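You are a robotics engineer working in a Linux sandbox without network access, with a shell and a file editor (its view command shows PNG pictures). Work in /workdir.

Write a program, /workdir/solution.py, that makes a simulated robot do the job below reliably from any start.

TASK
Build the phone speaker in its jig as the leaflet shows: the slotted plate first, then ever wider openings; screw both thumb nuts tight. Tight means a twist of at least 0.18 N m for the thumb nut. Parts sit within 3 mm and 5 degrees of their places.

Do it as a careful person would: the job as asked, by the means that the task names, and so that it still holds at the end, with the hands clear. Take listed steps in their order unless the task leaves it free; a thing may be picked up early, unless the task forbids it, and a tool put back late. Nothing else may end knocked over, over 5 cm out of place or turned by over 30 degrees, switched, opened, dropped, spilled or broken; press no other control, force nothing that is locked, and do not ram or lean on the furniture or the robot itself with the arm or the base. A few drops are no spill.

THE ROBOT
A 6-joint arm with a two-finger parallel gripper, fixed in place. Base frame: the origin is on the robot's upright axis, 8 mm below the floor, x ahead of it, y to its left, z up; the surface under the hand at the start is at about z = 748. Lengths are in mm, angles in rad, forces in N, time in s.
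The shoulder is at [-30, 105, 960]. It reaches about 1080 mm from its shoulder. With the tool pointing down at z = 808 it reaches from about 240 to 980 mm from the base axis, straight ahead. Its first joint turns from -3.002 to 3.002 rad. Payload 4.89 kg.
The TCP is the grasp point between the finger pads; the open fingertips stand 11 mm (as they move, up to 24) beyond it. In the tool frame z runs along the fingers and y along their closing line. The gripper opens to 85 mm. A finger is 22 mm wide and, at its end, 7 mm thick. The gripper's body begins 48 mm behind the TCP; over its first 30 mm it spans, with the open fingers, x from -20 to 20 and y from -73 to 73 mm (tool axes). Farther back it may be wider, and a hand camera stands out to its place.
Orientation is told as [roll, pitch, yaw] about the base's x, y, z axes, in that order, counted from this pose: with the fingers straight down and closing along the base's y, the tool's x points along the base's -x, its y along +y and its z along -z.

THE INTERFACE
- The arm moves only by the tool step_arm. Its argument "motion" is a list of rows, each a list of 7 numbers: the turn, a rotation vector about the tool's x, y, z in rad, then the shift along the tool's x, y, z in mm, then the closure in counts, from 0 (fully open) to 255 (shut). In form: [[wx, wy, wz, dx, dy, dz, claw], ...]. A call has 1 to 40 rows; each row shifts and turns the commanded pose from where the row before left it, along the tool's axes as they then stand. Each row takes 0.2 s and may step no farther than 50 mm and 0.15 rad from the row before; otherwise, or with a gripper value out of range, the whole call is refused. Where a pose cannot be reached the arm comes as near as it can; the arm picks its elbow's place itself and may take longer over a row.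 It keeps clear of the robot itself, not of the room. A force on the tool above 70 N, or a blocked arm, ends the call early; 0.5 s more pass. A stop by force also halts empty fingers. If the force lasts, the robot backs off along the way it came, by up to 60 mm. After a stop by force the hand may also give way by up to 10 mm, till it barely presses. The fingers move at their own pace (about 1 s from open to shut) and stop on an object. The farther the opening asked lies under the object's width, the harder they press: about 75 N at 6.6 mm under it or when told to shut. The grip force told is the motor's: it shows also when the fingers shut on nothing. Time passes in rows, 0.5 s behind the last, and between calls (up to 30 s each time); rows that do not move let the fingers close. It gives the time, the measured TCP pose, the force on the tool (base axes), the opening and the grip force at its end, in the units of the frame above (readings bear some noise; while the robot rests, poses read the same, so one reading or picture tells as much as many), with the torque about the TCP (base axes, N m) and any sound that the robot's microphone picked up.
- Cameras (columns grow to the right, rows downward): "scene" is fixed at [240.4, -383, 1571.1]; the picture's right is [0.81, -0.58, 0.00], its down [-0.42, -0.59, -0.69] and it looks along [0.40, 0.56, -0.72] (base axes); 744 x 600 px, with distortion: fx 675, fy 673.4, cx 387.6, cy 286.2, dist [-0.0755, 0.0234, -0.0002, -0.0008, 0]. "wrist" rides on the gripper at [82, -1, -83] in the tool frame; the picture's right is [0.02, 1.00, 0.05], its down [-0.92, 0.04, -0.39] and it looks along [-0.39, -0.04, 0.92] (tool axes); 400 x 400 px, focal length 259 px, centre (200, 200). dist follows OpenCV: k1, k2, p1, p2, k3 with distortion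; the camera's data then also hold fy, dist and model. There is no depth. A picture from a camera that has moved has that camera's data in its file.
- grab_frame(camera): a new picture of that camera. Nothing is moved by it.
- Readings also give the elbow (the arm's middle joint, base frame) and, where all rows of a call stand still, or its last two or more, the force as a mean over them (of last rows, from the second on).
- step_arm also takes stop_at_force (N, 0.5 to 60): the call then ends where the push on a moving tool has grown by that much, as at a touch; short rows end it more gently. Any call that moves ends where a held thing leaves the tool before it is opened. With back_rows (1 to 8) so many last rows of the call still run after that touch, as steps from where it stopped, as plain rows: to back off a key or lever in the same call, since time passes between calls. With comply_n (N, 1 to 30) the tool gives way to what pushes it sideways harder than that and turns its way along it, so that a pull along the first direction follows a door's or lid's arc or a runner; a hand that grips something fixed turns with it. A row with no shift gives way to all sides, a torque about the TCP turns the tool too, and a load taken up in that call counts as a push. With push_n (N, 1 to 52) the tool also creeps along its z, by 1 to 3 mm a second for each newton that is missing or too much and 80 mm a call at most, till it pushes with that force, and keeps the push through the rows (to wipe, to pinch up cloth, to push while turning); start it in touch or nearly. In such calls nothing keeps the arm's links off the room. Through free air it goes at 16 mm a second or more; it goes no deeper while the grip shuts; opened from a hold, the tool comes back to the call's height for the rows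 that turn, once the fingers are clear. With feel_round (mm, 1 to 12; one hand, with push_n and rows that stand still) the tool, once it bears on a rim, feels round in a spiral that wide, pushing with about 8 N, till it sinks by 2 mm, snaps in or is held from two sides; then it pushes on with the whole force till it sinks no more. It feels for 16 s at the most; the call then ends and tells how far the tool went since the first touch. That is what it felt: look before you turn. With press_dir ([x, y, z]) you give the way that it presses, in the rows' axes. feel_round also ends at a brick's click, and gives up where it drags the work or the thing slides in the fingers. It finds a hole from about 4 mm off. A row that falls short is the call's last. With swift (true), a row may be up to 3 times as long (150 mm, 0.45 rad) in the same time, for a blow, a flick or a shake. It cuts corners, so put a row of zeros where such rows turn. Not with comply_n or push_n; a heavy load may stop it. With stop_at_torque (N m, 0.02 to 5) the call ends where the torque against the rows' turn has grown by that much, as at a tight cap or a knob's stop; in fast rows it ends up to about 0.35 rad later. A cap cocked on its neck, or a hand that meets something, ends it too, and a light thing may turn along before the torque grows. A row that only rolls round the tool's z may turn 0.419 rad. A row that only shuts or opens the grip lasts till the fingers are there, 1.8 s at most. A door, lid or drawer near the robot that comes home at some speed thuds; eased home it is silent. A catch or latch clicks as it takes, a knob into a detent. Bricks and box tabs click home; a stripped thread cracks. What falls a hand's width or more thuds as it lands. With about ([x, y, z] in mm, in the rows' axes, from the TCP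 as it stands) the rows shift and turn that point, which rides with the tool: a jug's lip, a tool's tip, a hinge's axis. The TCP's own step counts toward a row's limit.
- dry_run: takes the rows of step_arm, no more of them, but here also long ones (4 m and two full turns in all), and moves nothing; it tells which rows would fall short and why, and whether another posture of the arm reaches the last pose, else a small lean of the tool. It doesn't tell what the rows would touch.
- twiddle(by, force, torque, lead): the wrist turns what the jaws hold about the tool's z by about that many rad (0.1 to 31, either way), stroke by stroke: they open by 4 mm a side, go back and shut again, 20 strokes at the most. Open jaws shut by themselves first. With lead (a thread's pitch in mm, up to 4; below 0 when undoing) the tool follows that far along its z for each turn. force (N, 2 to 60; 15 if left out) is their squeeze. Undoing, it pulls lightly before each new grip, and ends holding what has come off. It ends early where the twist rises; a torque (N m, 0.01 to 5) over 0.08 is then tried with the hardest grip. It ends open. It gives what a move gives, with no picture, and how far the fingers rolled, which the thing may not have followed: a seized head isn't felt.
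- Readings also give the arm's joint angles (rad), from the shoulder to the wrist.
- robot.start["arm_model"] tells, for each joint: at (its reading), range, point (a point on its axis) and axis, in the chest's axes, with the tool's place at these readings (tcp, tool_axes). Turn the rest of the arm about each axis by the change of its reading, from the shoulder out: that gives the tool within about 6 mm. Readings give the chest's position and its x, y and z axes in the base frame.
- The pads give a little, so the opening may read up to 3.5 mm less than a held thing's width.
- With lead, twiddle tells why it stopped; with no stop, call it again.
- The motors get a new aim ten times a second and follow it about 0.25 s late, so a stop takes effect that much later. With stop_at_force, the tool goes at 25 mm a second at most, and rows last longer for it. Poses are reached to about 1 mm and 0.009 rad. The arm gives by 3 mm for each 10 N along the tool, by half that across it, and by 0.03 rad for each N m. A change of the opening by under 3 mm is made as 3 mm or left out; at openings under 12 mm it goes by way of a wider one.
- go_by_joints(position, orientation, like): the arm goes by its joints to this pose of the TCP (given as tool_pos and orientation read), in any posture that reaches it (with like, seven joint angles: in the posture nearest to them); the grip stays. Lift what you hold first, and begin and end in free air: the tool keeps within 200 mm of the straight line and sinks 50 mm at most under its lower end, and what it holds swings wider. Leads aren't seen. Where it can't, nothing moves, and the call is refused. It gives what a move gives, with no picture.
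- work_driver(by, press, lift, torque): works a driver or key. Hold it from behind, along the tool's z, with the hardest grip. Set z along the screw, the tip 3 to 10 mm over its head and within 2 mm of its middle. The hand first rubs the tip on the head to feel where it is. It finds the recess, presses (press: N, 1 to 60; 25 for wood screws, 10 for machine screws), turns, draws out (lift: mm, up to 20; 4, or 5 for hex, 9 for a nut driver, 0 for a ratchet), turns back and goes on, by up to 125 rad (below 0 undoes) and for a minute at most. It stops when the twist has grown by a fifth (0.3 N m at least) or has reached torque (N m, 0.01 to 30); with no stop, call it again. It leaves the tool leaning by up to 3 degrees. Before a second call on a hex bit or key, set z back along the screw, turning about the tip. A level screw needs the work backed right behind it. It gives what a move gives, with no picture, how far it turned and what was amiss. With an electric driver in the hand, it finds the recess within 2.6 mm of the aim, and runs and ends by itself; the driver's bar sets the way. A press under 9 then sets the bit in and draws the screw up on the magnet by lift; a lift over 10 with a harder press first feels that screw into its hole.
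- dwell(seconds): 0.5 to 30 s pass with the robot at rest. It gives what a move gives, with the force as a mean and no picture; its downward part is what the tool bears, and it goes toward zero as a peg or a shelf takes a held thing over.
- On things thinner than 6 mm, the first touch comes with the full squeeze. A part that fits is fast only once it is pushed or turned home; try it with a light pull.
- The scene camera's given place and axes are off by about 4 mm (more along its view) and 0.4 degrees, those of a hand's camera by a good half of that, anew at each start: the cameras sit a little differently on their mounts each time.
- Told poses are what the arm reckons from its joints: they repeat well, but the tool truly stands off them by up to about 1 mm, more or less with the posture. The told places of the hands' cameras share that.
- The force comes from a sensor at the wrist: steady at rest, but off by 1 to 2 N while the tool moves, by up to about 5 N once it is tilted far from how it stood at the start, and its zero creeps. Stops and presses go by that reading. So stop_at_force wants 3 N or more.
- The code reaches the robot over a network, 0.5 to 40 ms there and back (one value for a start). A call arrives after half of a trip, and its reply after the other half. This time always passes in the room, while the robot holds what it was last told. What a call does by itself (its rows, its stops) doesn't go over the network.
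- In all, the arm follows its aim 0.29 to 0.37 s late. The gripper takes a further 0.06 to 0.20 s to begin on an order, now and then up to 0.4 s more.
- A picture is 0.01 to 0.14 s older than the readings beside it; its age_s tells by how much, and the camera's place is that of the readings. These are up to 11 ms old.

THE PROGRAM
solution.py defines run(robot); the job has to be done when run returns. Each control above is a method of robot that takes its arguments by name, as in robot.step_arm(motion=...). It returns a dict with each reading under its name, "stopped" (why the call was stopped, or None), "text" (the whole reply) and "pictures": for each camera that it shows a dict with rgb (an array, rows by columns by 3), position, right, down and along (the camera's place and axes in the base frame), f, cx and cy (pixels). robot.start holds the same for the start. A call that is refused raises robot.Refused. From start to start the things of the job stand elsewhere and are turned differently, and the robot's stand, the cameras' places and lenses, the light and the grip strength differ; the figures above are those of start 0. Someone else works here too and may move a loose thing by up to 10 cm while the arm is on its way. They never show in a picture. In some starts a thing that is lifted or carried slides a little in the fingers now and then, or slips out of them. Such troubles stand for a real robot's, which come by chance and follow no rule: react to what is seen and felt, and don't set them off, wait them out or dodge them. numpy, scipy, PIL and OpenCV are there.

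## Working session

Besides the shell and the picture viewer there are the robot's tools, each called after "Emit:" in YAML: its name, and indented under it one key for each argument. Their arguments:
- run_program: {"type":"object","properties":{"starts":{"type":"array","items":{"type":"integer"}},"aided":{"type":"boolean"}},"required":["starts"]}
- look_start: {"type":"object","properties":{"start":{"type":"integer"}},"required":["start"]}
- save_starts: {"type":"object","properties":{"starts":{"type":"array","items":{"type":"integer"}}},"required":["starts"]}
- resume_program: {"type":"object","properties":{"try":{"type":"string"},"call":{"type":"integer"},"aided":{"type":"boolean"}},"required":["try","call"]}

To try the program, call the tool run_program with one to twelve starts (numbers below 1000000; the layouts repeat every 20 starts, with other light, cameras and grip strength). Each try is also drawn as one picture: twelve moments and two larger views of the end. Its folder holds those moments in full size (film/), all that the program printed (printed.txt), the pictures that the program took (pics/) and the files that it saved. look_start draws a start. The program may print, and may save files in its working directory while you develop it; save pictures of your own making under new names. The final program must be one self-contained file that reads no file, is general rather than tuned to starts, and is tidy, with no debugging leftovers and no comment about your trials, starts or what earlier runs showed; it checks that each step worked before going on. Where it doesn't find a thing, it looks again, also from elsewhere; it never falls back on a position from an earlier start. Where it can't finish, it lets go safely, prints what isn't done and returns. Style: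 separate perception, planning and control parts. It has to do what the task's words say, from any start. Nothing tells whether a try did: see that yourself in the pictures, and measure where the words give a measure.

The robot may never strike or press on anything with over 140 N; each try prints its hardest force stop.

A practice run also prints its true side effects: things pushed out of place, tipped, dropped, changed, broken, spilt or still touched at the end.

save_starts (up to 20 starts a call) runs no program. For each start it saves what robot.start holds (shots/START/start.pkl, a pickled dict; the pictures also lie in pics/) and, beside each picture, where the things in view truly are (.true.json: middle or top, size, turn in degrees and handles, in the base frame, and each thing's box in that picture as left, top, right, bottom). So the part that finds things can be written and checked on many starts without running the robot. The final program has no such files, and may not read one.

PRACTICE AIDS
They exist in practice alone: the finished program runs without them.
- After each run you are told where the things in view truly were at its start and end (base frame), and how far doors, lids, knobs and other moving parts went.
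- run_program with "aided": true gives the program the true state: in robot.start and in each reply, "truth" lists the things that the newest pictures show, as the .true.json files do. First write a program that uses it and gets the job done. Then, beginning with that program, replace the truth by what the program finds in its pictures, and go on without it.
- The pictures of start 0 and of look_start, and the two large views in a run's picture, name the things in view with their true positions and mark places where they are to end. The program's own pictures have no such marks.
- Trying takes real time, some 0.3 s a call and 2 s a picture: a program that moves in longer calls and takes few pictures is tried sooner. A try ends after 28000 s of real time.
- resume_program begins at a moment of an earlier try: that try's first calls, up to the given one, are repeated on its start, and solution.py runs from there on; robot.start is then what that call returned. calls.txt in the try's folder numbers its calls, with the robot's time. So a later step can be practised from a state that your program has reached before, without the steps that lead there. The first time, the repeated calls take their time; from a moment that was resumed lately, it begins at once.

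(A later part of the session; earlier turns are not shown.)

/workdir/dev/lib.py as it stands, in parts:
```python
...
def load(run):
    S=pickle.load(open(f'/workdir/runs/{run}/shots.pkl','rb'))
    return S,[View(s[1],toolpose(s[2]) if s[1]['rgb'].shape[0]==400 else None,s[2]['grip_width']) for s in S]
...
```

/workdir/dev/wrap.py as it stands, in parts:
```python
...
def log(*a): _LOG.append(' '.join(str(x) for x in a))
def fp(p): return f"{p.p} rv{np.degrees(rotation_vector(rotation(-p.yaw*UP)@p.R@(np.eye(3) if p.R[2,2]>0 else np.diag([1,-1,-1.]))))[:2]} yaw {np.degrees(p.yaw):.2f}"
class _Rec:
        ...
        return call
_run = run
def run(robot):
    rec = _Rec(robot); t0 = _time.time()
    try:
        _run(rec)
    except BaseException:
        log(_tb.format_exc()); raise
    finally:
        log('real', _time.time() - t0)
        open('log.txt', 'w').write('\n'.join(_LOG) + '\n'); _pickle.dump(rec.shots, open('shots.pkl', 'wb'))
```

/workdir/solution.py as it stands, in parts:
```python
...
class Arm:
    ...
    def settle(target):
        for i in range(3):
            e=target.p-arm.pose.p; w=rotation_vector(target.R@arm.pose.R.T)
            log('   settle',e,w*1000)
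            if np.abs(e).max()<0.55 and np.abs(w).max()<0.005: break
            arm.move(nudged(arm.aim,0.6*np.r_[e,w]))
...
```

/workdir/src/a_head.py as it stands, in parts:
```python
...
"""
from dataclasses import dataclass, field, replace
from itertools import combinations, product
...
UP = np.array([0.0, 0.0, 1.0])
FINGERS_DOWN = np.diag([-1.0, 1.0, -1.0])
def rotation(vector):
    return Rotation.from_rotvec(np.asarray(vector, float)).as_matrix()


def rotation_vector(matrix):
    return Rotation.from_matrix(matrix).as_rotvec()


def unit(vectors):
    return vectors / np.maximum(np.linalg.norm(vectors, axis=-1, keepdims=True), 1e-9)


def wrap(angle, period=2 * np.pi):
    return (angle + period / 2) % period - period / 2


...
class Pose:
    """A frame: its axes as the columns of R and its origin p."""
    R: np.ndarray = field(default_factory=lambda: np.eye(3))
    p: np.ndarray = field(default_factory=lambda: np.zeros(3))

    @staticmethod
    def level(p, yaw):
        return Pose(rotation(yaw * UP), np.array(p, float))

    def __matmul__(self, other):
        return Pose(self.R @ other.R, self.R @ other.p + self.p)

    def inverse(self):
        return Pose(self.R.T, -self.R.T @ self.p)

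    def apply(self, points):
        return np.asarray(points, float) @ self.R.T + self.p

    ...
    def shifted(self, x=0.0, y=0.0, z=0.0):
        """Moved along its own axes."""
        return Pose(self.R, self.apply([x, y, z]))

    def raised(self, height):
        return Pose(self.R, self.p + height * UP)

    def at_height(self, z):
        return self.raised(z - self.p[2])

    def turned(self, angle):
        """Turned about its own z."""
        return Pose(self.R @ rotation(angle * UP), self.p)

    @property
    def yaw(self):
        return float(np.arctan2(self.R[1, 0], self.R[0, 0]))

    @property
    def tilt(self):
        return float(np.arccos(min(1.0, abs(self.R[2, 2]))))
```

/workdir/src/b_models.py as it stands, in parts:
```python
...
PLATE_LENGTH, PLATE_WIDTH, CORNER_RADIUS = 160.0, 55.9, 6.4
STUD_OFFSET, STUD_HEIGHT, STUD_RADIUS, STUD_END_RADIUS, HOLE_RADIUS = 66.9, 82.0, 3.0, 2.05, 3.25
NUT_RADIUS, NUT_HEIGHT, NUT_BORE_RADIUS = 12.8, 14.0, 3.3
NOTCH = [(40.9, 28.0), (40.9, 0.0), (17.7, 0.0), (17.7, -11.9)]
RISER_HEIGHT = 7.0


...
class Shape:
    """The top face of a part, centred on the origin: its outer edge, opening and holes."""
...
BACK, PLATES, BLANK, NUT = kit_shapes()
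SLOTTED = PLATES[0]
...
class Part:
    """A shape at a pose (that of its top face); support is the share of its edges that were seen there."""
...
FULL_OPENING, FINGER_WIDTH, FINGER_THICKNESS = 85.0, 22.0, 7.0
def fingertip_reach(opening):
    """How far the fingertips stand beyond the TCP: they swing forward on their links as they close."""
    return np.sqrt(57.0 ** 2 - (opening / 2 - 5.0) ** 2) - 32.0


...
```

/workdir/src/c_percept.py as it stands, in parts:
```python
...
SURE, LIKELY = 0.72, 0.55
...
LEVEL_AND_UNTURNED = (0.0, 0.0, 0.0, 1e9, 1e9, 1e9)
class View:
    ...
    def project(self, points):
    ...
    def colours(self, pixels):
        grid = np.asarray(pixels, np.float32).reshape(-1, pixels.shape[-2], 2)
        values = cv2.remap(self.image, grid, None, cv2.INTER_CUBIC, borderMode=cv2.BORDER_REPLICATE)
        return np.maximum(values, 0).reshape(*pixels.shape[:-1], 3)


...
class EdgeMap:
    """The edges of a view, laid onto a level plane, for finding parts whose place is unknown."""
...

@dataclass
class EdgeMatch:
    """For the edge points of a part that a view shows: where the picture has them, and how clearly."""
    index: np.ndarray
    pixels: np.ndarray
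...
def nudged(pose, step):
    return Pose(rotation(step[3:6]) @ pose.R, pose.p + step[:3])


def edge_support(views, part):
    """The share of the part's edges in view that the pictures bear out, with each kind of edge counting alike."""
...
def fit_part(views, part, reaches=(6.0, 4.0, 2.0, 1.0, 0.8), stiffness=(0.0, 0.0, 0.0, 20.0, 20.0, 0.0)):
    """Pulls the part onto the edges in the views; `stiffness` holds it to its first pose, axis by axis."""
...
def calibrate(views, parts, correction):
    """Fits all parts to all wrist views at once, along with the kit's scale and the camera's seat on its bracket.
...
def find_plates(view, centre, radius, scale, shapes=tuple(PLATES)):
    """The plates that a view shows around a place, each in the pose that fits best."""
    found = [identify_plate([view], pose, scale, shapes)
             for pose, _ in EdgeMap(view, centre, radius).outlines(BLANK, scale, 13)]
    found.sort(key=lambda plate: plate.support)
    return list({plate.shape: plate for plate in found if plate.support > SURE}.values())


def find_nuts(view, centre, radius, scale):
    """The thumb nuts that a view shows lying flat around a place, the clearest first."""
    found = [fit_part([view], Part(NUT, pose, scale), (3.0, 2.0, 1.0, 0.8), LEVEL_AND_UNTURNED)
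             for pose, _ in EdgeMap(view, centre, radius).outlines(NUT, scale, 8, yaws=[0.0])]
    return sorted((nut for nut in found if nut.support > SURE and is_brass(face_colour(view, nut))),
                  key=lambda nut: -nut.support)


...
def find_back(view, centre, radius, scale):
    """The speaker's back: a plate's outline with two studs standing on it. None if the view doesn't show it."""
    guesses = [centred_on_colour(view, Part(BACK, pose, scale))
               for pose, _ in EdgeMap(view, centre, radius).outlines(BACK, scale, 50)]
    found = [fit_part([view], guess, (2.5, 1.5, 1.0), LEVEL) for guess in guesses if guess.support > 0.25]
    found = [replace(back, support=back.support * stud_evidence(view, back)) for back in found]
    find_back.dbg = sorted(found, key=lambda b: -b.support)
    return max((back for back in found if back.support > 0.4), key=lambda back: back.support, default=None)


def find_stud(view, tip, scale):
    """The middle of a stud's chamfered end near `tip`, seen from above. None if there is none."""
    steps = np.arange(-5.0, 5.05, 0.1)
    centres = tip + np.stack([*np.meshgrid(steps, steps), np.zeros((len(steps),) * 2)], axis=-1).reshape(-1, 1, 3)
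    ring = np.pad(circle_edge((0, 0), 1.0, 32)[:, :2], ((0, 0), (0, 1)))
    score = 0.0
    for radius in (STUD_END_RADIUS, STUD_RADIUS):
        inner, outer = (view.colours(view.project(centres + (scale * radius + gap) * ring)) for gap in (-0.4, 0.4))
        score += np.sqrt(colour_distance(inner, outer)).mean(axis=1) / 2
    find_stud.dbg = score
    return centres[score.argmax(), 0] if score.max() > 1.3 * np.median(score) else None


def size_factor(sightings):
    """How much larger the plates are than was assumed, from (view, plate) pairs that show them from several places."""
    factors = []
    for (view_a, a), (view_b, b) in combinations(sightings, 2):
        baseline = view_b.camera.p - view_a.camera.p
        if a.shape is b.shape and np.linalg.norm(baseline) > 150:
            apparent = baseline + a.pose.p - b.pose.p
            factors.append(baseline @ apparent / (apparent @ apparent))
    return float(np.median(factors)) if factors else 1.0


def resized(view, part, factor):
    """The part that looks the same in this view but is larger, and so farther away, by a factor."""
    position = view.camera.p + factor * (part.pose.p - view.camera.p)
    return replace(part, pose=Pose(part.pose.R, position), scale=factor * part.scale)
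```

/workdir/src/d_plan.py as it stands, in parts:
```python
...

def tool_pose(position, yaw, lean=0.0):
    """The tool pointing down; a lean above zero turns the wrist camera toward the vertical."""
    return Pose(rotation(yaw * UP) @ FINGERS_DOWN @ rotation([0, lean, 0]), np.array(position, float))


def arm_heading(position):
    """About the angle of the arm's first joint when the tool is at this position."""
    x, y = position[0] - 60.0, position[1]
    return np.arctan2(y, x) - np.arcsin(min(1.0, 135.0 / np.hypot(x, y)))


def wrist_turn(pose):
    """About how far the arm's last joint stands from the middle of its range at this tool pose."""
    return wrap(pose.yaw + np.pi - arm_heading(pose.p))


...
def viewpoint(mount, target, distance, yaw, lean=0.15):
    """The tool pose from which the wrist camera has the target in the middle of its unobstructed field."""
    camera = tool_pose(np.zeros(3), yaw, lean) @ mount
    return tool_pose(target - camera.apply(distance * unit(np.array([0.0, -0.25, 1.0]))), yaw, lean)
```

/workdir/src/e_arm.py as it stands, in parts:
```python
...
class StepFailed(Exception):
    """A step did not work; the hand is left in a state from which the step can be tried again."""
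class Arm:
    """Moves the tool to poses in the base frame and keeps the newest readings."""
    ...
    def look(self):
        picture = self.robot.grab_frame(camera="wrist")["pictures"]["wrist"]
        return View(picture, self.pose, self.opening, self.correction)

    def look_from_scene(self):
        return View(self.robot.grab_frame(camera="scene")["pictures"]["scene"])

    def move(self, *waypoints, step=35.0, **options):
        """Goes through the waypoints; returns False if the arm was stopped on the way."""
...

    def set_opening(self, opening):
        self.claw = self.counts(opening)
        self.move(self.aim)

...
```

```bash
cd /workdir; python - <<'E'
s=open('src/b_models.py').read()
s=s.replace("66.9, 82.0, 3.0","66.9, 82.3, 3.0").replace("NUT_RADIUS, NUT_HEIGHT, NUT_BORE_RADIUS = 12.8, 14.0, 3.3","NUT_RADIUS, NUT_HEIGHT, NUT_BORE_RADIUS, THREAD_PITCH = 12.7, 14.0, 3.3, 1.0")
s=s.replace("RISER_HEIGHT = 7.0\n","BOARD_THICKNESS, RISER_HEIGHT = 20.0, 7.1\nUSUAL_SCALE = 0.965\n")
open('src/b_models.py','w').write(s)

s=open('src/c_percept.py').read()
s=s.replace("    find_back.dbg = sorted(found, key=lambda b: -b.support)\n","").replace("    find_stud.dbg = score\n","")
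s=s.replace('''

@dataclass
class EdgeMatch:''','''
    def clutter(self, points):
        """The share of these points that lie on an edge."""
        cells = (points - self.origin)[:, 1::-1] / self.CELL
        return float(abs(ndimage.map_coordinates(self.field, cells.T, order=0)).mean())


@dataclass
class EdgeMatch:''')
open('src/c_percept.py','w').write(s)

s=open('src/d_plan.py').read().rstrip('\n')+'''


def overhead(mount, target, distance, yaw):
    """The upright tool pose that puts the wrist camera straight above the target."""
    return tool_pose(target + distance * UP, yaw).shifted(*-mount.p)


def tool_yaw(pose):
    return wrap(pose.yaw + np.pi)


@dataclass(frozen=True)
class Box:
    pose: Pose
    low: np.ndarray
    high: np.ndarray

    def distance(self, points):
        local = self.pose.local(points)
        beyond = np.maximum(self.low - local, local - self.high)
        return float((np.linalg.norm(np.maximum(beyond, 0), axis=1) + np.minimum(beyond.max(axis=1), 0)).min())


@dataclass
class Bench:
    """What is known of the work. The jig's frame lies on the speaker's back, with y pointing away from the robot."""
    jig: Pose
    scale: float
    loose: list
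    stack: list = field(default_factory=list)

    def place(self, point):
        return self.jig.apply(self.scale * np.asarray(point, float))

    def stud_tip(self, side):
        return self.place([side * STUD_OFFSET, 0, STUD_HEIGHT])

    def seat(self, shape):
        """The next plate where it belongs."""
        height = sum(plate.thickness for plate in [*self.stack, shape])
        return Part(shape, self.jig.raised(self.scale * height), self.scale)

    @property
    def heading(self):
        return self.jig.yaw + np.pi / 2

    @property
    def board_height(self):
        return self.jig.p[2] - self.scale * BACK.thickness

    @property
    def travel_height(self):
        return self.stud_tip(1)[2] + 55.0

    def note(self, parts):
        """Takes in newer sightings of loose parts."""
        for part in parts:
            self.loose = [old for old in self.loose if not same_thing(old, part)] + [part]

    def forget(self, part):
        self.loose = [old for old in self.loose if not same_thing(old, part)]

    def obstacles(self):
        """Boxes around the loose parts, the jig's fences, the stack, its studs and the leaflet behind the board."""
        x, y = PLATE_LENGTH / 2, PLATE_WIDTH / 2
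        blocks = [(part.pose, part.shape.points.min(axis=0) - part.shape.thickness * UP, part.shape.points.max(axis=0))
                  for part in self.loose]
        blocks += [(self.jig, (-x - 9, -y - 9, -BACK.thickness), (x + 9, y + 9, RISER_HEIGHT - BACK.thickness)),
                   (self.jig, (-x, -y, -BACK.thickness), (x, y, sum(plate.thickness for plate in self.stack)))]
        blocks += [(self.jig, (at - 4, -4, 0), (at + 4, 4, STUD_HEIGHT)) for at in (-STUD_OFFSET, STUD_OFFSET)]
        leaflet = Pose(self.jig.R @ rotation([-0.45, 0, 0]), self.place([0, 238, -BACK.thickness - BOARD_THICKNESS]))
        blocks.append((leaflet, (-280, 0, 0), (280, 50, 320)))
        return [Box(pose, self.scale * np.array(low), self.scale * np.array(high)) for pose, low, high in blocks]


def same_thing(a, b):
    return a.shape is b.shape and (a.shape is not NUT or np.linalg.norm((a.pose.p - b.pose.p)[:2]) < 20)


@dataclass(frozen=True)
class Grasp:
    """A pinch: `pose` has the tool's axes and lies on the part's top face, midway between the fingers."""
    pose: Pose
    width: float
    opening: float
    depth: float
    cost: float

    def tool(self, depth, opening):
        """The tool pose that puts the fingertips this far below the part's top face."""
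        return self.pose.shifted(z=depth - fingertip_reach(opening))

    @property
    def sweep(self):
        """Points that the fingertips pass as they close."""
        across = np.linspace(self.width / 2 + 3, self.opening / 2 + FINGER_THICKNESS + 1, 7)
        return self.pose.apply(list(product(np.linspace(-13, 13, 14), [*-across, *across], [self.depth])))


def plate_pinches(shape):
    """Where a plate can be pinched across its width, as (x, low y, high y, cost)."""
    edge = PLATE_WIDTH / 2
    if shape is SLOTTED:
        return [(0, -edge, NOTCH[3][1], 0)] + [(x, -edge, NOTCH[2][1], 3) for x in (-25, 25)]
    end, rail, _ = shape.points[shape.section == Shape.OPENING].max(axis=0)
    shifts = range(-30, 31, 10)
    return ([(x, -edge, edge, abs(x) / 15) for x in shifts]
            + [(x, *span, 3 + abs(x) / 15) for x in shifts if abs(x) + 15 < end for span in ((-edge, -rail), (rail, edge))])


def grasp_options(part):
    if part.shape is NUT:
        pinches, turns, depths = [(0, -NUT_RADIUS, NUT_RADIUS, 0)], np.radians(range(0, 360, 15)), (-3.0, -7.0)
    else:
        pinches, turns, depths = plate_pinches(part.shape), (0.0, np.pi), (3.0, -1.5)
    for (x, low, high, cost), turn, (gap, tight), (overhang, shallow) in product(
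            pinches, turns, ((6.0, 0.0), (3.0, 1.5)), zip(depths, (0.0, 2.0))):
        pose = Pose(part.pose.R @ FINGERS_DOWN, part.place([x, (low + high) / 2, 0])).turned(turn)
        width = part.scale * (high - low)
        yield Grasp(pose, width, width + 2 * gap, part.thickness + overhang, cost + tight + shallow)


def choose_grasp(part, obstacles, failures, edges=None):
    """The grasp with room for the hand that is unlike those that failed; `edges` shows what else is in the way."""
    def cost(grasp):
        tool = grasp.tool(grasp.depth, grasp.opening)
        hand = tool.apply(gripper_points(grasp.opening))
        room = min(box.distance(hand) for box in obstacles)
        turn = wrist_turn(tool)
        clutter = edges.clutter(grasp.sweep) if edges else 0.0
        repeats = sum(np.exp(-min(abs(grasp.sweep - old.sweep).max(), abs(grasp.sweep - old.sweep[::-1]).max()) / 10)
                      for old in failures)
        return (grasp.cost + 2.0 * max(0.0, 4.0 - room) + 0.3 * abs(turn - 0.7) + 100.0 * (abs(turn) > WRIST_LIMIT)
                + 4.0 * clutter * grasp.depth + 8.0 * repeats)

    return min(grasp_options(part), key=cost)


def aiming_offsets():
    """Sideways shifts to try, in this order, when a hole doesn't find its stud."""
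    ring = [(1, 0), (-1, 0), (0, 1), (0, -1), (1, 1), (-1, -1), (1, -1), (-1, 1), (2, 0), (-2, 0)]
    return [1.3 * np.array([x, y, 0.0]) for x, y in [(0, 0), (0, 0), *ring]]


'''
s=s.replace('''def tool_pose(position''','''WRIST_LIMIT = 2.85


def tool_pose(position''',1)
open('src/d_plan.py','w').write(s)

s=open('src/b_models.py').read().rstrip('\n')+'''


def gripper_points(opening):
    """Points spread over the fingers, their links, the gripper's body and the wrist camera."""
    inner, tip = opening / 2, fingertip_reach(opening)
    heights = np.arange(0.0, 100.0, 4.0)
    outer = inner + np.interp(heights, [0, 10, 38, 60], [FINGER_THICKNESS, FINGER_THICKNESS + 1, 17, 31])
    half_widths = np.interp(heights, [38, 60], [FINGER_WIDTH / 2, 20])
    hand = [(share * half_width, side * y, tip - height) for height, edge, half_width in zip(heights, outer, half_widths)
            for share in (-1, -0.5, 0, 0.5, 1) for side in (-1, 1) for y in (edge, inner if height < 60 else 0)]
    camera = product(range(60, 101, 10), range(-20, 21, 10), (-72, -100))
    return np.array([*hand, *camera])


'''
open('src/b_models.py','w').write(s)

s=open('src/e_arm.py').read()
s=s.replace('''    def set_opening(self, opening):''','''    def settle(self, goal, tolerance=0.45):
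        """Goes to a nearby pose and corrects the aim until the measured pose agrees with it."""
        self.move(goal)
        for _ in range(5):
            shift, turn = goal.p - self.pose.p, rotation_vector(goal.R @ self.pose.R.T)
            miss = goal.apply(20 * UP) - self.pose.apply(20 * UP)
            if np.linalg.norm(miss[:2]) + 40 * abs(turn[2]) < tolerance:
                break
            self.move(nudged(self.aim, 0.6 * np.concatenate([miss[:2], shift[2:], turn])))

    def feel(self, goal, force, step=5.0):
        """Goes slowly toward a pose; returns True if the tool touched something first."""
        return not self.move(goal, step=step, stop_at_force=force)

    def set_opening(self, opening):''')
s=s.replace('''    @staticmethod
    def counts''','''    @property
    def holding(self):
        return self.reading["grip_force"] > 10 and self.opening > 2

    @staticmethod
    def counts''')
open('src/e_arm.py','w').write(s.rstrip('\n')+'\n\n\n')
E
cat > src/f_task.py <<'E'
def likely_places(arm):
    """Where to look for the jig: first where the scene camera shows plates, then all over the arm's front."""
    height = 770.0
    plates = find_plates(arm.look_from_scene(), [600.0, 0.0, height], 750.0, USUAL_SCALE)
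    if plates:
        middle = np.mean([plate.pose.p[:2] for plate in plates], axis=0)
        for nearer in (60.0, 160.0):
            yield np.array([*middle - nearer * unit(middle), height])
    for heading in (0.0, 0.45, 0.9, -0.45, -0.9):
        yield np.array([620.0 * np.cos(heading), 620.0 * np.sin(heading), height])


def find_jig(arm):
    """Returns a view from high above the board and the speaker's back as that view shows it."""
    for place in likely_places(arm):
        goal = viewpoint(arm.mount, place, 420.0, np.arctan2(place[1], place[0]))
        arm.move(arm.aim.at_height(goal.p[2]), goal)
        view = arm.look()
        plates = max((find_plates(view, place + rise * UP, 400.0, USUAL_SCALE) for rise in (0, -20, 20)), key=len)
        if plates:
            place[2] = np.median([plate.pose.p[2] for plate in plates]) - 4.0
            back = find_back(view, place, 330.0, USUAL_SCALE)
            if back:
                away = back.pose.R[:2, 1] @ back.pose.p[:2] > 0
                return view, back if away else replace(back, pose=back.pose.turned(np.pi))
    raise StepFailed("the jig was not found")


def survey(arm):
    """Finds the jig and the loose parts, calibrates the wrist camera on them and takes the height by touch."""
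    overview, back = find_jig(arm)
    bench = Bench(back.pose, USUAL_SCALE, [])
    views = [overview]
    for x in (-225, 225, 0):
        arm.move(viewpoint(arm.mount, bench.place([x, 70, 0]), 320.0, bench.heading))
        views.append(arm.look())
    sightings = [(view, plate) for view in views for plate in find_plates(view, bench.place([0, 90, 4]), 400.0, USUAL_SCALE)]
    factor = size_factor(sightings)
    bench.note(resized(view, plate, factor) for view, plate in sorted(sightings, key=lambda pair: pair[1].support))
    back = resized(overview, back, factor)
    for turn in (-np.pi / 2, np.pi / 2):
        arm.move(tool_pose(back.pose.p + 140 * UP, bench.heading + turn))
        views.append(arm.look())
    arm.correction, (*plates, back) = calibrate(views, [*bench.loose, back], Pose())
    bench = Bench(Pose.level(back.pose.p, back.pose.yaw), back.scale, [])

    arm.claw = arm.counts(25.0)
    touch = tool_pose(bench.jig.p + fingertip_reach(25.0) * UP, bench.heading + np.pi / 2)
    arm.move(touch.raised(30))
    if not arm.feel(touch.raised(10), 4) and not arm.feel(touch.raised(-10), 4, step=1.0):
        raise StepFailed("the fingers did not find the speaker's back")
    bench.jig = bench.jig.at_height(arm.pose.p[2] - fingertip_reach(arm.opening))
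    arm.move(arm.aim.at_height(bench.travel_height))

    undersides = [plate.pose.p[2] - plate.thickness for plate in plates]
    error = bench.board_height + bench.scale * RISER_HEIGHT - np.percentile(undersides, 65)
    arm.correction = Pose(p=-error * arm.mount.R[2]) @ arm.correction
    nuts = [nut for view in views[1:4] for nut in find_nuts(view, bench.place([0, 90, 2]), 450.0, bench.scale)]
    bench.note(replace(part, pose=part.pose.raised(error)) for part in [*plates, *nuts])
    return bench


class Builder:
    """Carries out the leaflet's steps and checks each of them."""
    ATTEMPTS = 7

    def __init__(self, arm, bench):
        self.arm, self.bench = arm, bench
        self.failed_grasps = []

    def travel(self, goal):
        """Goes to a pose by way of a height that clears the studs."""
        up, over = (pose.at_height(max(pose.p[2], self.bench.travel_height)) for pose in (self.arm.aim, goal))
        if not self.arm.move(up, up, over, over, goal):
            raise StepFailed(self.arm.reading["stopped"])

    def look_from(self, pose):
        self.travel(pose)
        return self.arm.look()

    def require_hold(self):
        if not self.arm.holding:
            raise StepFailed("the part left the fingers")

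    def search(self, shape, near):
        """Returns a loose part of this shape, looking around for one if none is known."""
        bench = self.bench
        spots = [(0, 60), (-240, 60), (240, 60), (240, -120), (0, -120), (-240, -120), (-450, 60), (450, 60)]
        places = [near, *sorted((bench.place([x, y, 0]) for x, y in spots), key=lambda at: np.linalg.norm(at - near))]
        while not any(part.shape is shape for part in bench.loose):
            if not places:
                raise StepFailed(f"the {shape.name} was not found")
            place = np.array([*places.pop(0)[:2], bench.board_height])
            self.arm.claw = 0
            view = self.look_from(viewpoint(self.arm.mount, place, 340.0, bench.heading))
            for height in (40, -10, 15):
                if shape is NUT:
                    found = find_nuts(view, place + height * UP, 330.0, bench.scale)
                else:
                    found = find_plates(view, place + height * UP, 330.0, bench.scale, PLATES[len(bench.stack):])
                bench.note(found)
        return min((part for part in bench.loose if part.shape is shape), key=lambda part: np.linalg.norm(part.pose.p - near))

    def refit(self, views, part):
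        """The loose part as these close views show it."""
        if part.shape is NUT:
            part = fit_part(views, part, stiffness=LEVEL_AND_UNTURNED)
            on_board = self.bench.board_height + part.thickness
            if abs(part.pose.p[2] - on_board) < 5:
                part = fit_part(views, replace(part, pose=part.pose.at_height(on_board)), (3.0, 1.5, 0.8), (0, 0, 1e9, 1e9, 1e9, 1e9))
        else:
            part = fit_part(views, part)
        if edge_support(views[-1:], part) < LIKELY:
            raise StepFailed(f"the {part.shape.name} is no longer where it was")
        return part

    def pick(self, part):
        """Grips a loose part; returns it with its pose in the tool's frame."""
        arm, bench = self.arm, self.bench
        bench.forget(part)
        grasp = choose_grasp(part, bench.obstacles(), self.failed_grasps)
        arm.claw = arm.counts(grasp.opening)
        above = self.look_from(viewpoint(arm.mount, part.pose.p, 230.0, tool_yaw(grasp.pose), lean=0.0))
        part = self.refit([above], part)
        edges = EdgeMap(above, part.pose.p - 9 * UP, 90.0)
        grasp = choose_grasp(part, bench.obstacles(), self.failed_grasps, edges)
        arm.claw = arm.counts(grasp.opening)
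        seen = self.refit([above, self.look_from(grasp.tool(-30.0, grasp.opening))], part)
        grasp, part = replace(grasp, pose=seen.pose @ part.pose.inverse() @ grasp.pose), seen

        self.failed_grasps.append(grasp)
        depth = grasp.depth
        if arm.feel(grasp.tool(depth, grasp.opening), 5):
            depth = grasp.pose.local(arm.pose.p)[2] + fingertip_reach(grasp.opening) - 1.0
        if depth < 4.5:
            raise StepFailed("something is in the fingers' way")
        arm.settle(grasp.tool(depth, grasp.width), 0.8)
        arm.set_opening(grasp.width - 7.0)
        if not arm.holding or abs(arm.opening - grasp.width + 1.0) > 3.0:
            arm.set_opening(grasp.opening)
            raise StepFailed(f"the fingers did not close on the {part.shape.name}")
        self.failed_grasps.clear()
        in_hand = arm.pose.inverse() @ part.pose
        centring = Pose(p=np.array([0.0, -arm.pose.local(grasp.pose.p)[1], 0.0]))
        return replace(part, pose=centring @ in_hand)

    def measure_stud(self, side, yaw):
        """Looks straight down on a stud and moves the jig's frame to agree with it."""
        bench = self.bench
        for distance in (130.0, 130.0, 160.0):
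            tip = bench.stud_tip(side)
            found = find_stud(self.look_from(overhead(self.arm.mount, tip, distance, yaw)), tip, bench.scale)
            if found is not None:
                bench.jig = Pose(bench.jig.R, bench.jig.p + found - tip)
                if np.linalg.norm(found - tip) < 3.0:
                    return
        raise StepFailed("a stud is not where the jig should hold it")

    def look_at_held_plate(self, held):
        self.require_hold()
        view, tool = self.arm.look(), self.arm.pose
        best = fit_part([view], replace(held, pose=tool @ held.pose))
        for pitch, slide in product((0.1, -0.1, 0.2, -0.2, 0.35, -0.35, 0.0), (0, -9, 9)):
            if best.support < SURE:
                slid = Pose(rotation([0, pitch, 0]) @ held.pose.R, held.pose.p + [slide, 0, 0])
                best = max(best, fit_part([view], replace(held, pose=tool @ slid)), key=lambda part: part.support)
        if best.support < LIKELY:
            raise StepFailed("the plate cannot be made out in the fingers")
        return replace(best, pose=tool.inverse() @ best.pose)

    def lower_onto_studs(self, held):
        arm, bench = self.arm, self.bench
        if held.shape is not SLOTTED and held.pose.R[0, 0] < 0:
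            held = replace(held, pose=held.pose.turned(np.pi))
        on_tips = bench.jig.at_height(bench.stud_tip(1)[2] + held.thickness)
        self.travel(on_tips.raised(25) @ held.pose.inverse())
        held = self.look_at_held_plate(held)
        for offset in aiming_offsets():
            arm.settle(on_tips.shifted(*offset).raised(2.5) @ held.pose.inverse())
            self.require_hold()
            arm.feel(arm.aim.raised(-11), 6, step=1.0)
            held = self.look_at_held_plate(held)
            holes = (arm.pose @ held.pose).apply([[-STUD_OFFSET, 0, 0], [STUD_OFFSET, 0, 0]])
            if holes[:, 2].max() < on_tips.p[2] - 4.5:
                break
            arm.move(arm.aim.raised(on_tips.p[2] + 3 - holes[:, 2].min()))
        else:
            raise StepFailed("the holes did not find the studs")

        overhang = max(0.0, fingertip_reach(arm.opening) - held.pose.p[2] - held.thickness)
        bottom = arm.pose.p[2] + bench.seat(held.shape).pose.p[2] - (arm.pose @ held.pose).p[2] + overhang + 1.0
        for _ in range(3):
            if not arm.feel(arm.aim.at_height(bottom), 12) or not arm.holding:
                break
        arm.set_opening(arm.opening + 7.0)

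    def is_seated(self, shape):
        """Checks by eye that the plate lies on the stack, and presses it down if it hangs on the studs."""
        arm, bench = self.arm, self.bench
        for _ in range(3):
            seat = bench.seat(shape)
            arm.move(arm.aim.at_height(max(arm.aim.p[2], bench.stud_tip(1)[2] + 45)))
            arm.claw = 0
            view = self.look_from(overhead(arm.mount, bench.stud_tip(1), 130.0, bench.heading + np.pi / 2))
            plate = fit_part([view], seat, (3.0, 2.0, 1.0, 0.8))
            offset = seat.pose.inverse() @ plate.pose
            if plate.support > LIKELY and np.linalg.norm(offset.p) < 4.0 and offset.tilt < 0.04:
                bench.jig = Pose.level(bench.jig.p, plate.pose.yaw)
                return True
            rises = np.arange(6.0, bench.stud_tip(1)[2] - seat.pose.p[2] + 6.0, 6.0)
            plate = max([plate, *(fit_part([view], replace(seat, pose=seat.pose.raised(rise))) for rise in rises)],
                        key=lambda part: part.support)
            offset = seat.pose.inverse() @ plate.pose
            if plate.support < SURE or np.linalg.norm(offset.p[:2]) > 4.0 or offset.p[2] < 0:
                return False
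            arm.claw = arm.counts(bench.scale * PLATE_WIDTH - 2 * FINGER_THICKNESS)
            self.travel(tool_pose(plate.pose.p + 35 * UP, bench.heading + np.pi / 2))
            arm.feel(arm.aim.at_height(seat.pose.p[2] + 20), 15)
        return False

    def let_go(self, place):
        """Sets down whatever the fingers hold, over a free place, and lifts the hand."""
        arm = self.arm
        if arm.holding:
            with suppress(StepFailed):
                self.travel(place.raised(30))
                arm.feel(place.raised(-30), 5)
        arm.set_opening(arm.opening + 8.0)
        arm.move(arm.aim.at_height(max(arm.aim.p[2], self.bench.travel_height)))

    def add_plate(self, shape):
        near = self.bench.jig.p
        for _ in range(self.ATTEMPTS):
            self.measure_stud(1, self.bench.heading + np.pi / 2)
            part = self.search(shape, near)
            try:
                held = self.pick(part)
            except StepFailed:
                near = part.pose.p
                continue
            origin = self.arm.pose
            try:
                self.lower_onto_studs(held)
            except StepFailed:
                self.let_go(origin)
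            near = self.arm.pose.p
            if self.is_seated(shape):
                self.bench.stack.append(shape)
                return
        raise StepFailed(f"the {shape.name} could not be put on")

    def set_nut_on_stud(self, held, side, yaw):
        """Lowers the nut until it stands clearly deeper than it does on the stud's end."""
        arm, bench = self.arm, self.bench
        on_tip = tool_pose(bench.stud_tip(side) + held.thickness * UP, yaw)
        self.travel(on_tip.shifted(*-held.pose.p).raised(12))
        self.require_hold()
        seen = fit_part([arm.look()], replace(held, pose=arm.pose @ held.pose), stiffness=LEVEL_AND_UNTURNED)
        on_tip = on_tip.shifted(*-held.pose.p)

        def touch_height(offset):
            arm.settle(on_tip.shifted(*offset).raised(2.5))
            arm.feel(arm.aim.raised(-9), 4, step=0.6)
            self.require_hold()
            return arm.pose.p[2]

        on_end = touch_height([0, 4.5, 0])
        for offset in aiming_offsets():
            arm.move(arm.aim.raised(3))
            if touch_height(offset) < on_end - 1.5:
                return held
        raise StepFailed("the nut did not find its stud")

    def add_nut(self, side):
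        yaw = arm_heading(self.bench.stud_tip(side)) + WRIST_LIMIT
        self.measure_stud(side, yaw)
        held = self.pick(self.search(NUT, self.bench.stud_tip(side)))
        self.set_nut_on_stud(held, side, yaw)


def run(robot):
    arm = Arm(robot)
    builder = Builder(arm, survey(arm))
    for shape in PLATES:
        builder.add_plate(shape)
    builder.add_nut(1)
E
sed -i 's/^from dataclasses import/from contextlib import suppress\nfrom dataclasses import/' src/a_head.py
python - <<'E'
s=open('/workdir/dev/wrap.py').read()
s=s.replace("_run = run\n",'''def _fmt(x):
    if isinstance(x, Part): return f"<{x.shape.name} {fp(x.pose)} s{x.support:.2f}>"
    if isinstance(x, Pose): return f"<{fp(x)}>"
    if isinstance(x, Shape): return x.name
    if isinstance(x, Grasp): return f"<grasp {fp(x.pose)} w{x.width:.1f} o{x.opening:.1f} d{x.depth:.1f} c{x.cost:.1f}>"
    if isinstance(x, Bench): return f"<bench {fp(x.jig)} L{x.scale*160:.2f} {_fmt(x.loose)}>"
    if isinstance(x, (list, tuple)): return '[' + ' '.join(_fmt(y) for y in x) + ']'
    if isinstance(x, (float, np.floating)): return f"{x:.2f}"
    if isinstance(x, (np.ndarray, int, bool, np.bool_, str, type(None))): return str(x)
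    return '.'
_STATE = {}
def _trace(owner, name, args=True):
    f = owner[name] if isinstance(owner, dict) else getattr(owner, name)
    def g(*a, **k):
        if not isinstance(owner, dict):
            log('>>', name, _fmt(a[1:]) if args else '')
            b = a[0].bench
            _STATE[_REC.n] = dict(name=name, jig=(b.jig.R, b.jig.p), scale=b.scale, stack=len(b.stack), corr=(a[0].arm.correction.R, a[0].arm.correction.p),
                                  loose=[(p.shape.name, p.pose.R, p.pose.p) for p in b.loose], shot=len(_REC.shots))
        try: r = f(*a, **k)
        except StepFailed as e:
            log('!!', name, 'FAILED', e); raise
        log('<<', name, _fmt(r), ('moved ' + str(r - a[1])) if name == 'find_stud' and r is not None else '')
        return r
    if isinstance(owner, dict): owner[name] = g
    else: setattr(owner, name, g)
for _n in ('survey', 'find_jig', 'find_stud', 'choose_grasp', 'size_factor', 'find_nuts'): _trace(globals(), _n)
for _n in [n for n, v in vars(Builder).items() if callable(v) and n not in ('__init__', 'travel', 'look_from', 'require_hold', 'rise')]: _trace(Builder, _n)
_run = run
''').replace("    rec = _Rec(robot); t0","    global _REC\n    rec = _REC = _Rec(robot); t0").replace("_pickle.dump(rec.shots, open('shots.pkl', 'wb'))","_pickle.dump(rec.shots, open('shots.pkl', 'wb')); _pickle.dump(_STATE, open('state.pkl', 'wb'))")
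s=s.replace("log(_tb.format_exc()); raise","log(_tb.format_exc()); print(_tb.format_exc()[-300:])")
open('/workdir/dev/wrap.py','w').write(s)
E
cat > build.sh <<'E'
#!/bin/bash
cd /workdir; cat src/*.py "$@" > solution.py; python -c "import solution" && wc -l solution.py
E
chmod +x build.sh; ./build.sh dev/wrap.py
cd dev; cat > a.py <<'E'
from lib import *
S,V=load('004_start0'); T=S[0][3]
pl=[t for t in T if 'plate' in t['name']]; b=[t for t in T if 'back' in t['name']][0]
P=[Part(sh,Pose.level(np.array(t['centre'])+[0,0,t['size'][2]/2],np.radians(t['yaw'])),.98) for sh,t in zip(PLATES,pl)]
P+=[Part(NUT,Pose.level(np.array(t['centre'])+7*UP,0),.98) for t in T if 'nut' in t['name']]
B=Bench(Pose.level([*b['centre'][:2],779],np.radians(b['yaw'])),.98,list(P))
for p in P:
    B.forget(p); t0=time.time(); e=EdgeMap(V[0],p.pose.p-9*UP,90.); g=choose_grasp(p,B.obstacles(),[],e)
    print(p.shape.name,p.pose.local(g.pose.p),wrist_turn(g.pose),g.width,g.opening,g.depth,g.cost,e.clutter(g.sweep),time.time()-t0)
E
python a.py
```

```text
1166 solution.py
slotted plate [  0.   -19.53   0.  ] 1.5545528739519856 15.728999999999997 27.729 10.26 2.0 0.552354097366333 0.02487921714782715
horn plate 1 [0. 0. 0.] 2.205557920117819 54.782 66.782 7.32 2.0 0.5010398626327515 0.06514167785644531
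horn plate 2 [29.4  0.   0. ] 2.087395305362527 54.782 66.782 11.82 2.0 0.11015252768993378 0.06167149543762207
horn plate 3 [-29.4  -0.    0. ] -0.6485615992404163 54.782 66.782 7.32 4.0 0.4429091215133667 0.0834205150604248
horn plate 4 [0. 0. 0.] 2.11080808890455 54.782 66.782 7.32 2.0 0.5690256357192993 0.07730793952941895
horn plate 5 [0. 0. 0.] 1.5424199218959842 54.782 66.782 7.32 2.0 0.2881482243537903 0.09441733360290527
horn plate 6 [  0.   -22.47   0.  ] 1.571262524848656 9.849 21.849 7.32 5.0 0.40438324213027954 0.11023855209350586
horn plate 7 [0. 0. 0.] 1.786965250750299 54.782 66.782 7.32 2.0 0.4634541869163513 0.10021185874938965
thumb nut [0. 0. 0.] 0.8063103900949691 24.892 36.891999999999996 10.719999999999999 0.0 0.0 0.05329728126525879
thumb nut [0. 0. 0.] 0.7625177815743793 24.892 36.891999999999996 10.719999999999999 0.0 0.0 0.04961872100830078
```

```bash
cd /workdir; python - <<'E'
s=open('src/c_percept.py').read()
a=s.index("\n    def clutter(self"); b=s.index("\n\n@dataclass\nclass EdgeMatch")
s=s[:a]+s[b:]
s=s.replace('''def size_factor(''','''def clutter(view, lines):
    """The share of these short lines on which the picture shows something lighter or darker than the ground."""
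    shade = np.log(view.colours(view.project(lines)).mean(axis=-1) + 8.0)
    return float((abs(shade - np.median(shade, axis=1, keepdims=True)).max(axis=1) > 0.3).mean())


def size_factor(''')
open('src/c_percept.py','w').write(s)
s=open('src/d_plan.py').read()
s=s.replace('''        """Points that the fingertips pass as they close."""
        across = np.linspace(self.width / 2 + 3, self.opening / 2 + FINGER_THICKNESS + 1, 7)
        return self.pose.apply(list(product(np.linspace(-13, 13, 14), [*-across, *across], [self.depth])))''','''        """Lines along the fingertips, side by side over the ground that they pass as they close."""
        across = np.linspace(self.width / 2 + 3, self.opening / 2 + FINGER_THICKNESS + 1, 7)
        return self.pose.apply([[(x, y, self.depth) for x in range(-13, 14, 2)] for y in (*-across[::-1], *across)])

    def likeness(self, other):
        """1 if both put the fingers in the same places, and less the more they differ."""
        return max(np.exp(-abs(self.sweep - sweep).max() / 10) for sweep in (other.sweep, other.sweep[::-1, ::-1]))''')
a=s.index("def choose_grasp"); b=s.index("    return min(grasp_options")
s=s[:a]+'''def choose_grasp(part, obstacles, failures, view=None):
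    """The grasp with room for the hand that is unlike those that failed; a view shows what else is in the way."""
    def cost(grasp):
        tool = grasp.tool(grasp.depth, grasp.opening)
        hand = tool.apply(gripper_points(grasp.opening))
        room = min(box.distance(hand) for box in obstacles)
        turn = wrist_turn(tool)
        return (grasp.cost + 2.0 * max(0.0, 4.0 - room) + 0.3 * abs(turn - 0.7) + 100.0 * (abs(turn) > WRIST_LIMIT)
                + (3.0 * (grasp.depth - 6.0) * clutter(view, grasp.sweep) if view else 0.0)
                + 8.0 * sum(grasp.likeness(failure) for failure in failures))

'''+s[b:]
open('src/d_plan.py','w').write(s)
E
./build.sh dev/wrap.py; cd dev; sed -i 's/e=EdgeMap(V\[0\],p.pose.p-9\*UP,90.)/e=min(V[1:4],key=lambda v:np.linalg.norm(v.camera.p-p.pose.p))/; s/e.clutter(g.sweep)/clutter(e,g.sweep)/' a.py; python a.py
```

```text
1169 solution.py
slotted plate [  0.   -19.53   0.  ] 1.5545528739519856 15.728999999999997 27.729 14.76 0.0 0.07142857142857142 0.024141311645507812
horn plate 1 [0. 0. 0.] 2.205557920117819 54.782 66.782 11.82 0.0 0.0 0.06550860404968262
horn plate 2 [-9.8  0.   0. ] 2.1478583118361616 54.782 66.782 11.82 0.6666666666666666 0.0 0.0633535385131836
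horn plate 3 [19.6 -0.   0. ] -0.597736536815237 54.782 66.782 11.82 1.3333333333333333 0.0 0.0879983901977539
horn plate 4 [0. 0. 0.] 2.11080808890455 54.782 66.782 11.82 0.0 0.0 0.07999110221862793
horn plate 5 [0. 0. 0.] 1.5424199218959842 54.782 66.782 11.82 0.0 0.0 0.09896016120910645
horn plate 6 [  0.   -22.47   0.  ] 1.571262524848656 9.849 21.849 11.82 3.0 0.0 0.11625862121582031
horn plate 7 [0. 0. 0.] 1.786965250750299 54.782 66.782 11.82 0.0 0.0 0.11331009864807129
thumb nut [0. 0. 0.] -0.5026865489007779 24.892 36.891999999999996 10.719999999999999 0.0 0.0 0.0596463680267334
thumb nut [0. 0. 0.] 0.7625177815743793 24.892 36.891999999999996 10.719999999999999 0.0 0.14285714285714285 0.05714726448059082
```

Emit:
run_program:
  starts: [100,101,103,107]

```text
start 100: the program ran to its end; ended at 42 s after 22 calls; force stops 0; side effects: none; picture: runs/008_start100/film.png
truly, at the start (base frame, mm): phone slot plate middle [744.0, 349.0, 780.0], turned -74.0 degrees; horn plate middle [846.0, -62.0, 777.0], turned -68.0 degrees; horn plate middle [554.0, 290.0, 776.0], turned 139.0 degrees; horn plate middle [637.0, -73.0, 778.0], turned -56.0 degrees; horn plate middle [740.0, -66.0, 778.0], turned -76.0 degrees; horn plate middle [655.0, 343.0, 778.0], turned -73.0 degrees; horn plate middle [812.0, 161.0, 778.0], turned -88.0 degrees; horn plate middle [712.0, 142.0, 778.0], turned -77.0 degrees; thumb nut middle [591.0, 446.0, 774.0], turned 56.0 degrees; thumb nut middle [714.0, -204.0, 774.0], turned 5.0 degrees
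truly, at the end (base frame, mm): phone slot plate middle [744.0, 349.0, 780.0], turned -74.0 degrees; horn plate middle [846.0, -62.0, 777.0], turned -68.0 degrees; horn plate middle [554.0, 290.0, 776.0], turned 139.0 degrees; horn plate middle [637.0, -73.0, 778.0], turned -56.0 degrees; horn plate middle [740.0, -66.0, 778.0], turned -76.0 degrees; horn plate middle [655.0, 343.0, 778.0], turned -73.0 degrees; horn plate middle [812.0, 161.0, 778.0], turned -88.0 degrees; horn plate middle [712.0, 142.0, 778.0], turned -77.0 degrees; thumb nut middle [591.0, 446.0, 774.0], turned 56.0 degrees; thumb nut middle [714.0, -204.0, 774.0], turned 5.0 degrees; grey project board middle [700.0, 140.0, 762.0], turned -77.0 degrees; speaker leaflet middle [955.0, 166.0, 881.0], turned -79.0 degrees; speaker back middle [614.0, 120.0, 813.0], turned -77.0 degrees
asp.sweep) if view else 0.0)
                                   ~~~~~~~^^^^^^^^^^^^^^^^^^^
  File "solution.py", line 525, in clutter
    shade = np.log(view.colours(view.project(lines)).mean(axis=-1) + 8.0)
                   ^^^^^^^^^^^^
AttributeError: 'EdgeMap' object has no attribute 'colours'

start 101: the program ran to its end; ended at 42 s after 22 calls; force stops 0; side effects: none; picture: runs/008_start101/film.png
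truly, at the start (base frame, mm): phone slot plate middle [583.0, 377.0, 781.0], turned 84.0 degrees; horn plate middle [751.0, 11.0, 780.0], turned 82.0 degrees; horn plate middle [505.0, 378.0, 780.0], turned -88.0 degrees; horn plate middle [731.0, 192.0, 780.0], turned -79.0 degrees; horn plate middle [541.0, -21.0, 780.0], turned 119.0 degrees; horn plate middle [701.0, 392.0, 780.0], turned 103.0 degrees; horn plate middle [625.0, 192.0, 780.0], turned -92.0 degrees; horn plate middle [662.0, -18.0, 780.0], turned 82.0 degrees; thumb nut middle [519.0, 492.0, 776.0], turned 83.0 degrees; thumb nut middle [616.0, -117.0, 776.0], turned 49.0 degrees
truly, at the end (base frame, mm): phone slot plate middle [583.0, 377.0, 781.0], turned 84.0 degrees; horn plate middle [751.0, 11.0, 780.0], turned 82.0 degrees; horn plate middle [505.0, 378.0, 780.0], turned -88.0 degrees; horn plate middle [731.0, 192.0, 780.0], turned -79.0 degrees; horn plate middle [541.0, -21.0, 780.0], turned 119.0 degrees; horn plate middle [701.0, 392.0, 780.0], turned 103.0 degrees; horn plate middle [625.0, 192.0, 780.0], turned -92.0 degrees; horn plate middle [662.0, -18.0, 780.0], turned 82.0 degrees; thumb nut middle [519.0, 492.0, 776.0], turned 83.0 degrees; thumb nut middle [616.0, -117.0, 776.0], turned 49.0 degrees; grey project board middle [618.0, 182.0, 763.0], turned -83.0 degrees; speaker back middle [531.0, 170.0, 815.0], turned -83.0 degrees; speaker leaflet middle [874.0, 248.0, 882.0], turned -84.0 degrees
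asp.sweep) if view else 0.0)
                                   ~~~~~~~^^^^^^^^^^^^^^^^^^^
  File "solution.py", line 525, in clutter
    shade = np.log(view.colours(view.project(lines)).mean(axis=-1) + 8.0)
                   ^^^^^^^^^^^^
AttributeError: 'EdgeMap' object has no attribute 'colours'

start 103: the program ran to its end; ended at 41 s after 22 calls; force stops 0; side effects: none; picture: runs/008_start103/film.png
truly, at the start (base frame, mm): phone slot plate middle [643.0, 81.0, 761.0], turned -97.0 degrees; horn plate middle [697.0, -316.0, 760.0], turned 64.0 degrees; horn plate middle [561.0, 101.0, 760.0], turned -100.0 degrees; horn plate middle [485.0, -275.0, 758.0], turned -124.0 degrees; horn plate middle [703.0, -94.0, 760.0], turned -106.0 degrees; horn plate middle [733.0, 69.0, 760.0], turned -97.0 degrees; horn plate middle [602.0, -291.0, 760.0], turned 79.0 degrees; horn plate middle [625.0, -111.0, 760.0], turned -97.0 degrees; thumb nut middle [603.0, 211.0, 756.0], turned -114.0 degrees; thumb nut middle [550.0, -422.0, 756.0], turned -92.0 degrees
truly, at the end (base frame, mm): phone slot plate middle [643.0, 81.0, 761.0], turned -97.0 degrees; horn plate middle [697.0, -316.0, 760.0], turned 64.0 degrees; horn plate middle [561.0, 101.0, 760.0], turned -100.0 degrees; horn plate middle [485.0, -275.0, 758.0], turned -124.0 degrees; horn plate middle [703.0, -94.0, 760.0], turned -106.0 degrees; horn plate middle [733.0, 69.0, 760.0], turned -97.0 degrees; horn plate middle [602.0, -291.0, 760.0], turned 79.0 degrees; horn plate middle [625.0, -111.0, 760.0], turned -97.0 degrees; thumb nut middle [603.0, 211.0, 756.0], turned -114.0 degrees; thumb nut middle [550.0, -422.0, 756.0], turned -92.0 degrees; grey project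 board middle [614.0, -110.0, 744.0], turned -97.0 degrees; speaker back middle [530.0, -99.0, 794.0], turned -97.0 degrees; speaker leaflet middle [865.0, -149.0, 864.0], turned -97.0 degrees
asp.sweep) if view else 0.0)
                                   ~~~~~~~^^^^^^^^^^^^^^^^^^^
  File "solution.py", line 525, in clutter
    shade = np.log(view.colours(view.project(lines)).mean(axis=-1) + 8.0)
                   ^^^^^^^^^^^^
AttributeError: 'EdgeMap' object has no attribute 'colours'

start 107: the program ran to its end; ended at 39 s after 22 calls; force stops 0; side effects: none; picture: runs/008_start107/film.png
truly, at the start (base frame, mm): phone slot plate middle [633.0, -108.0, 776.0], turned 96.0 degrees; horn plate middle [560.0, 288.0, 774.0], turned 102.0 degrees; horn plate middle [829.0, -82.0, 774.0], turned 100.0 degrees; horn plate middle [777.0, 132.0, 774.0], turned 99.0 degrees; horn plate middle [641.0, 300.0, 774.0], turned -78.0 degrees; horn plate middle [750.0, 327.0, 774.0], turned -78.0 degrees; horn plate middle [737.0, -93.0, 774.0], turned -78.0 degrees; horn plate middle [703.0, 109.0, 774.0], turned -78.0 degrees; thumb nut middle [586.0, 438.0, 770.0], turned 86.0 degrees; thumb nut middle [695.0, -240.0, 770.0], turned -67.0 degrees; speaker back middle [603.0, 88.0, 810.0], turned -78.0 degrees; grey project board middle [691.0, 106.0, 757.0], turned -78.0 degrees; speaker leaflet middle [934.0, 192.0, 876.0], turned -77.0 degrees
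truly, at the end (base frame, mm): phone slot plate middle [633.0, -108.0, 776.0], turned 96.0 degrees; horn plate middle [560.0, 288.0, 774.0], turned 102.0 degrees; horn plate middle [829.0, -82.0, 774.0], turned 100.0 degrees; horn plate middle [777.0, 132.0, 774.0], turned 99.0 degrees; horn plate middle [641.0, 300.0, 774.0], turned -78.0 degrees; horn plate middle [737.0, -93.0, 774.0], turned -78.0 degrees; horn plate middle [703.0, 109.0, 774.0], turned -78.0 degrees; thumb nut middle [695.0, -240.0, 770.0], turned -67.0 degrees; speaker back middle [603.0, 88.0, 810.0], turned -78.0 degrees; grey project board middle [691.0, 106.0, 757.0], turned -78.0 degrees; speaker leaflet middle [934.0, 192.0, 876.0], turned -77.0 degrees
asp.sweep) if view else 0.0)
                                   ~~~~~~~^^^^^^^^^^^^^^^^^^^
  File "solution.py", line 525, in clutter
    shade = np.log(view.colours(view.project(lines)).mean(axis=-1) + 8.0)
                   ^^^^^^^^^^^^
AttributeError: 'EdgeMap' object has no attribute 'colours'
```

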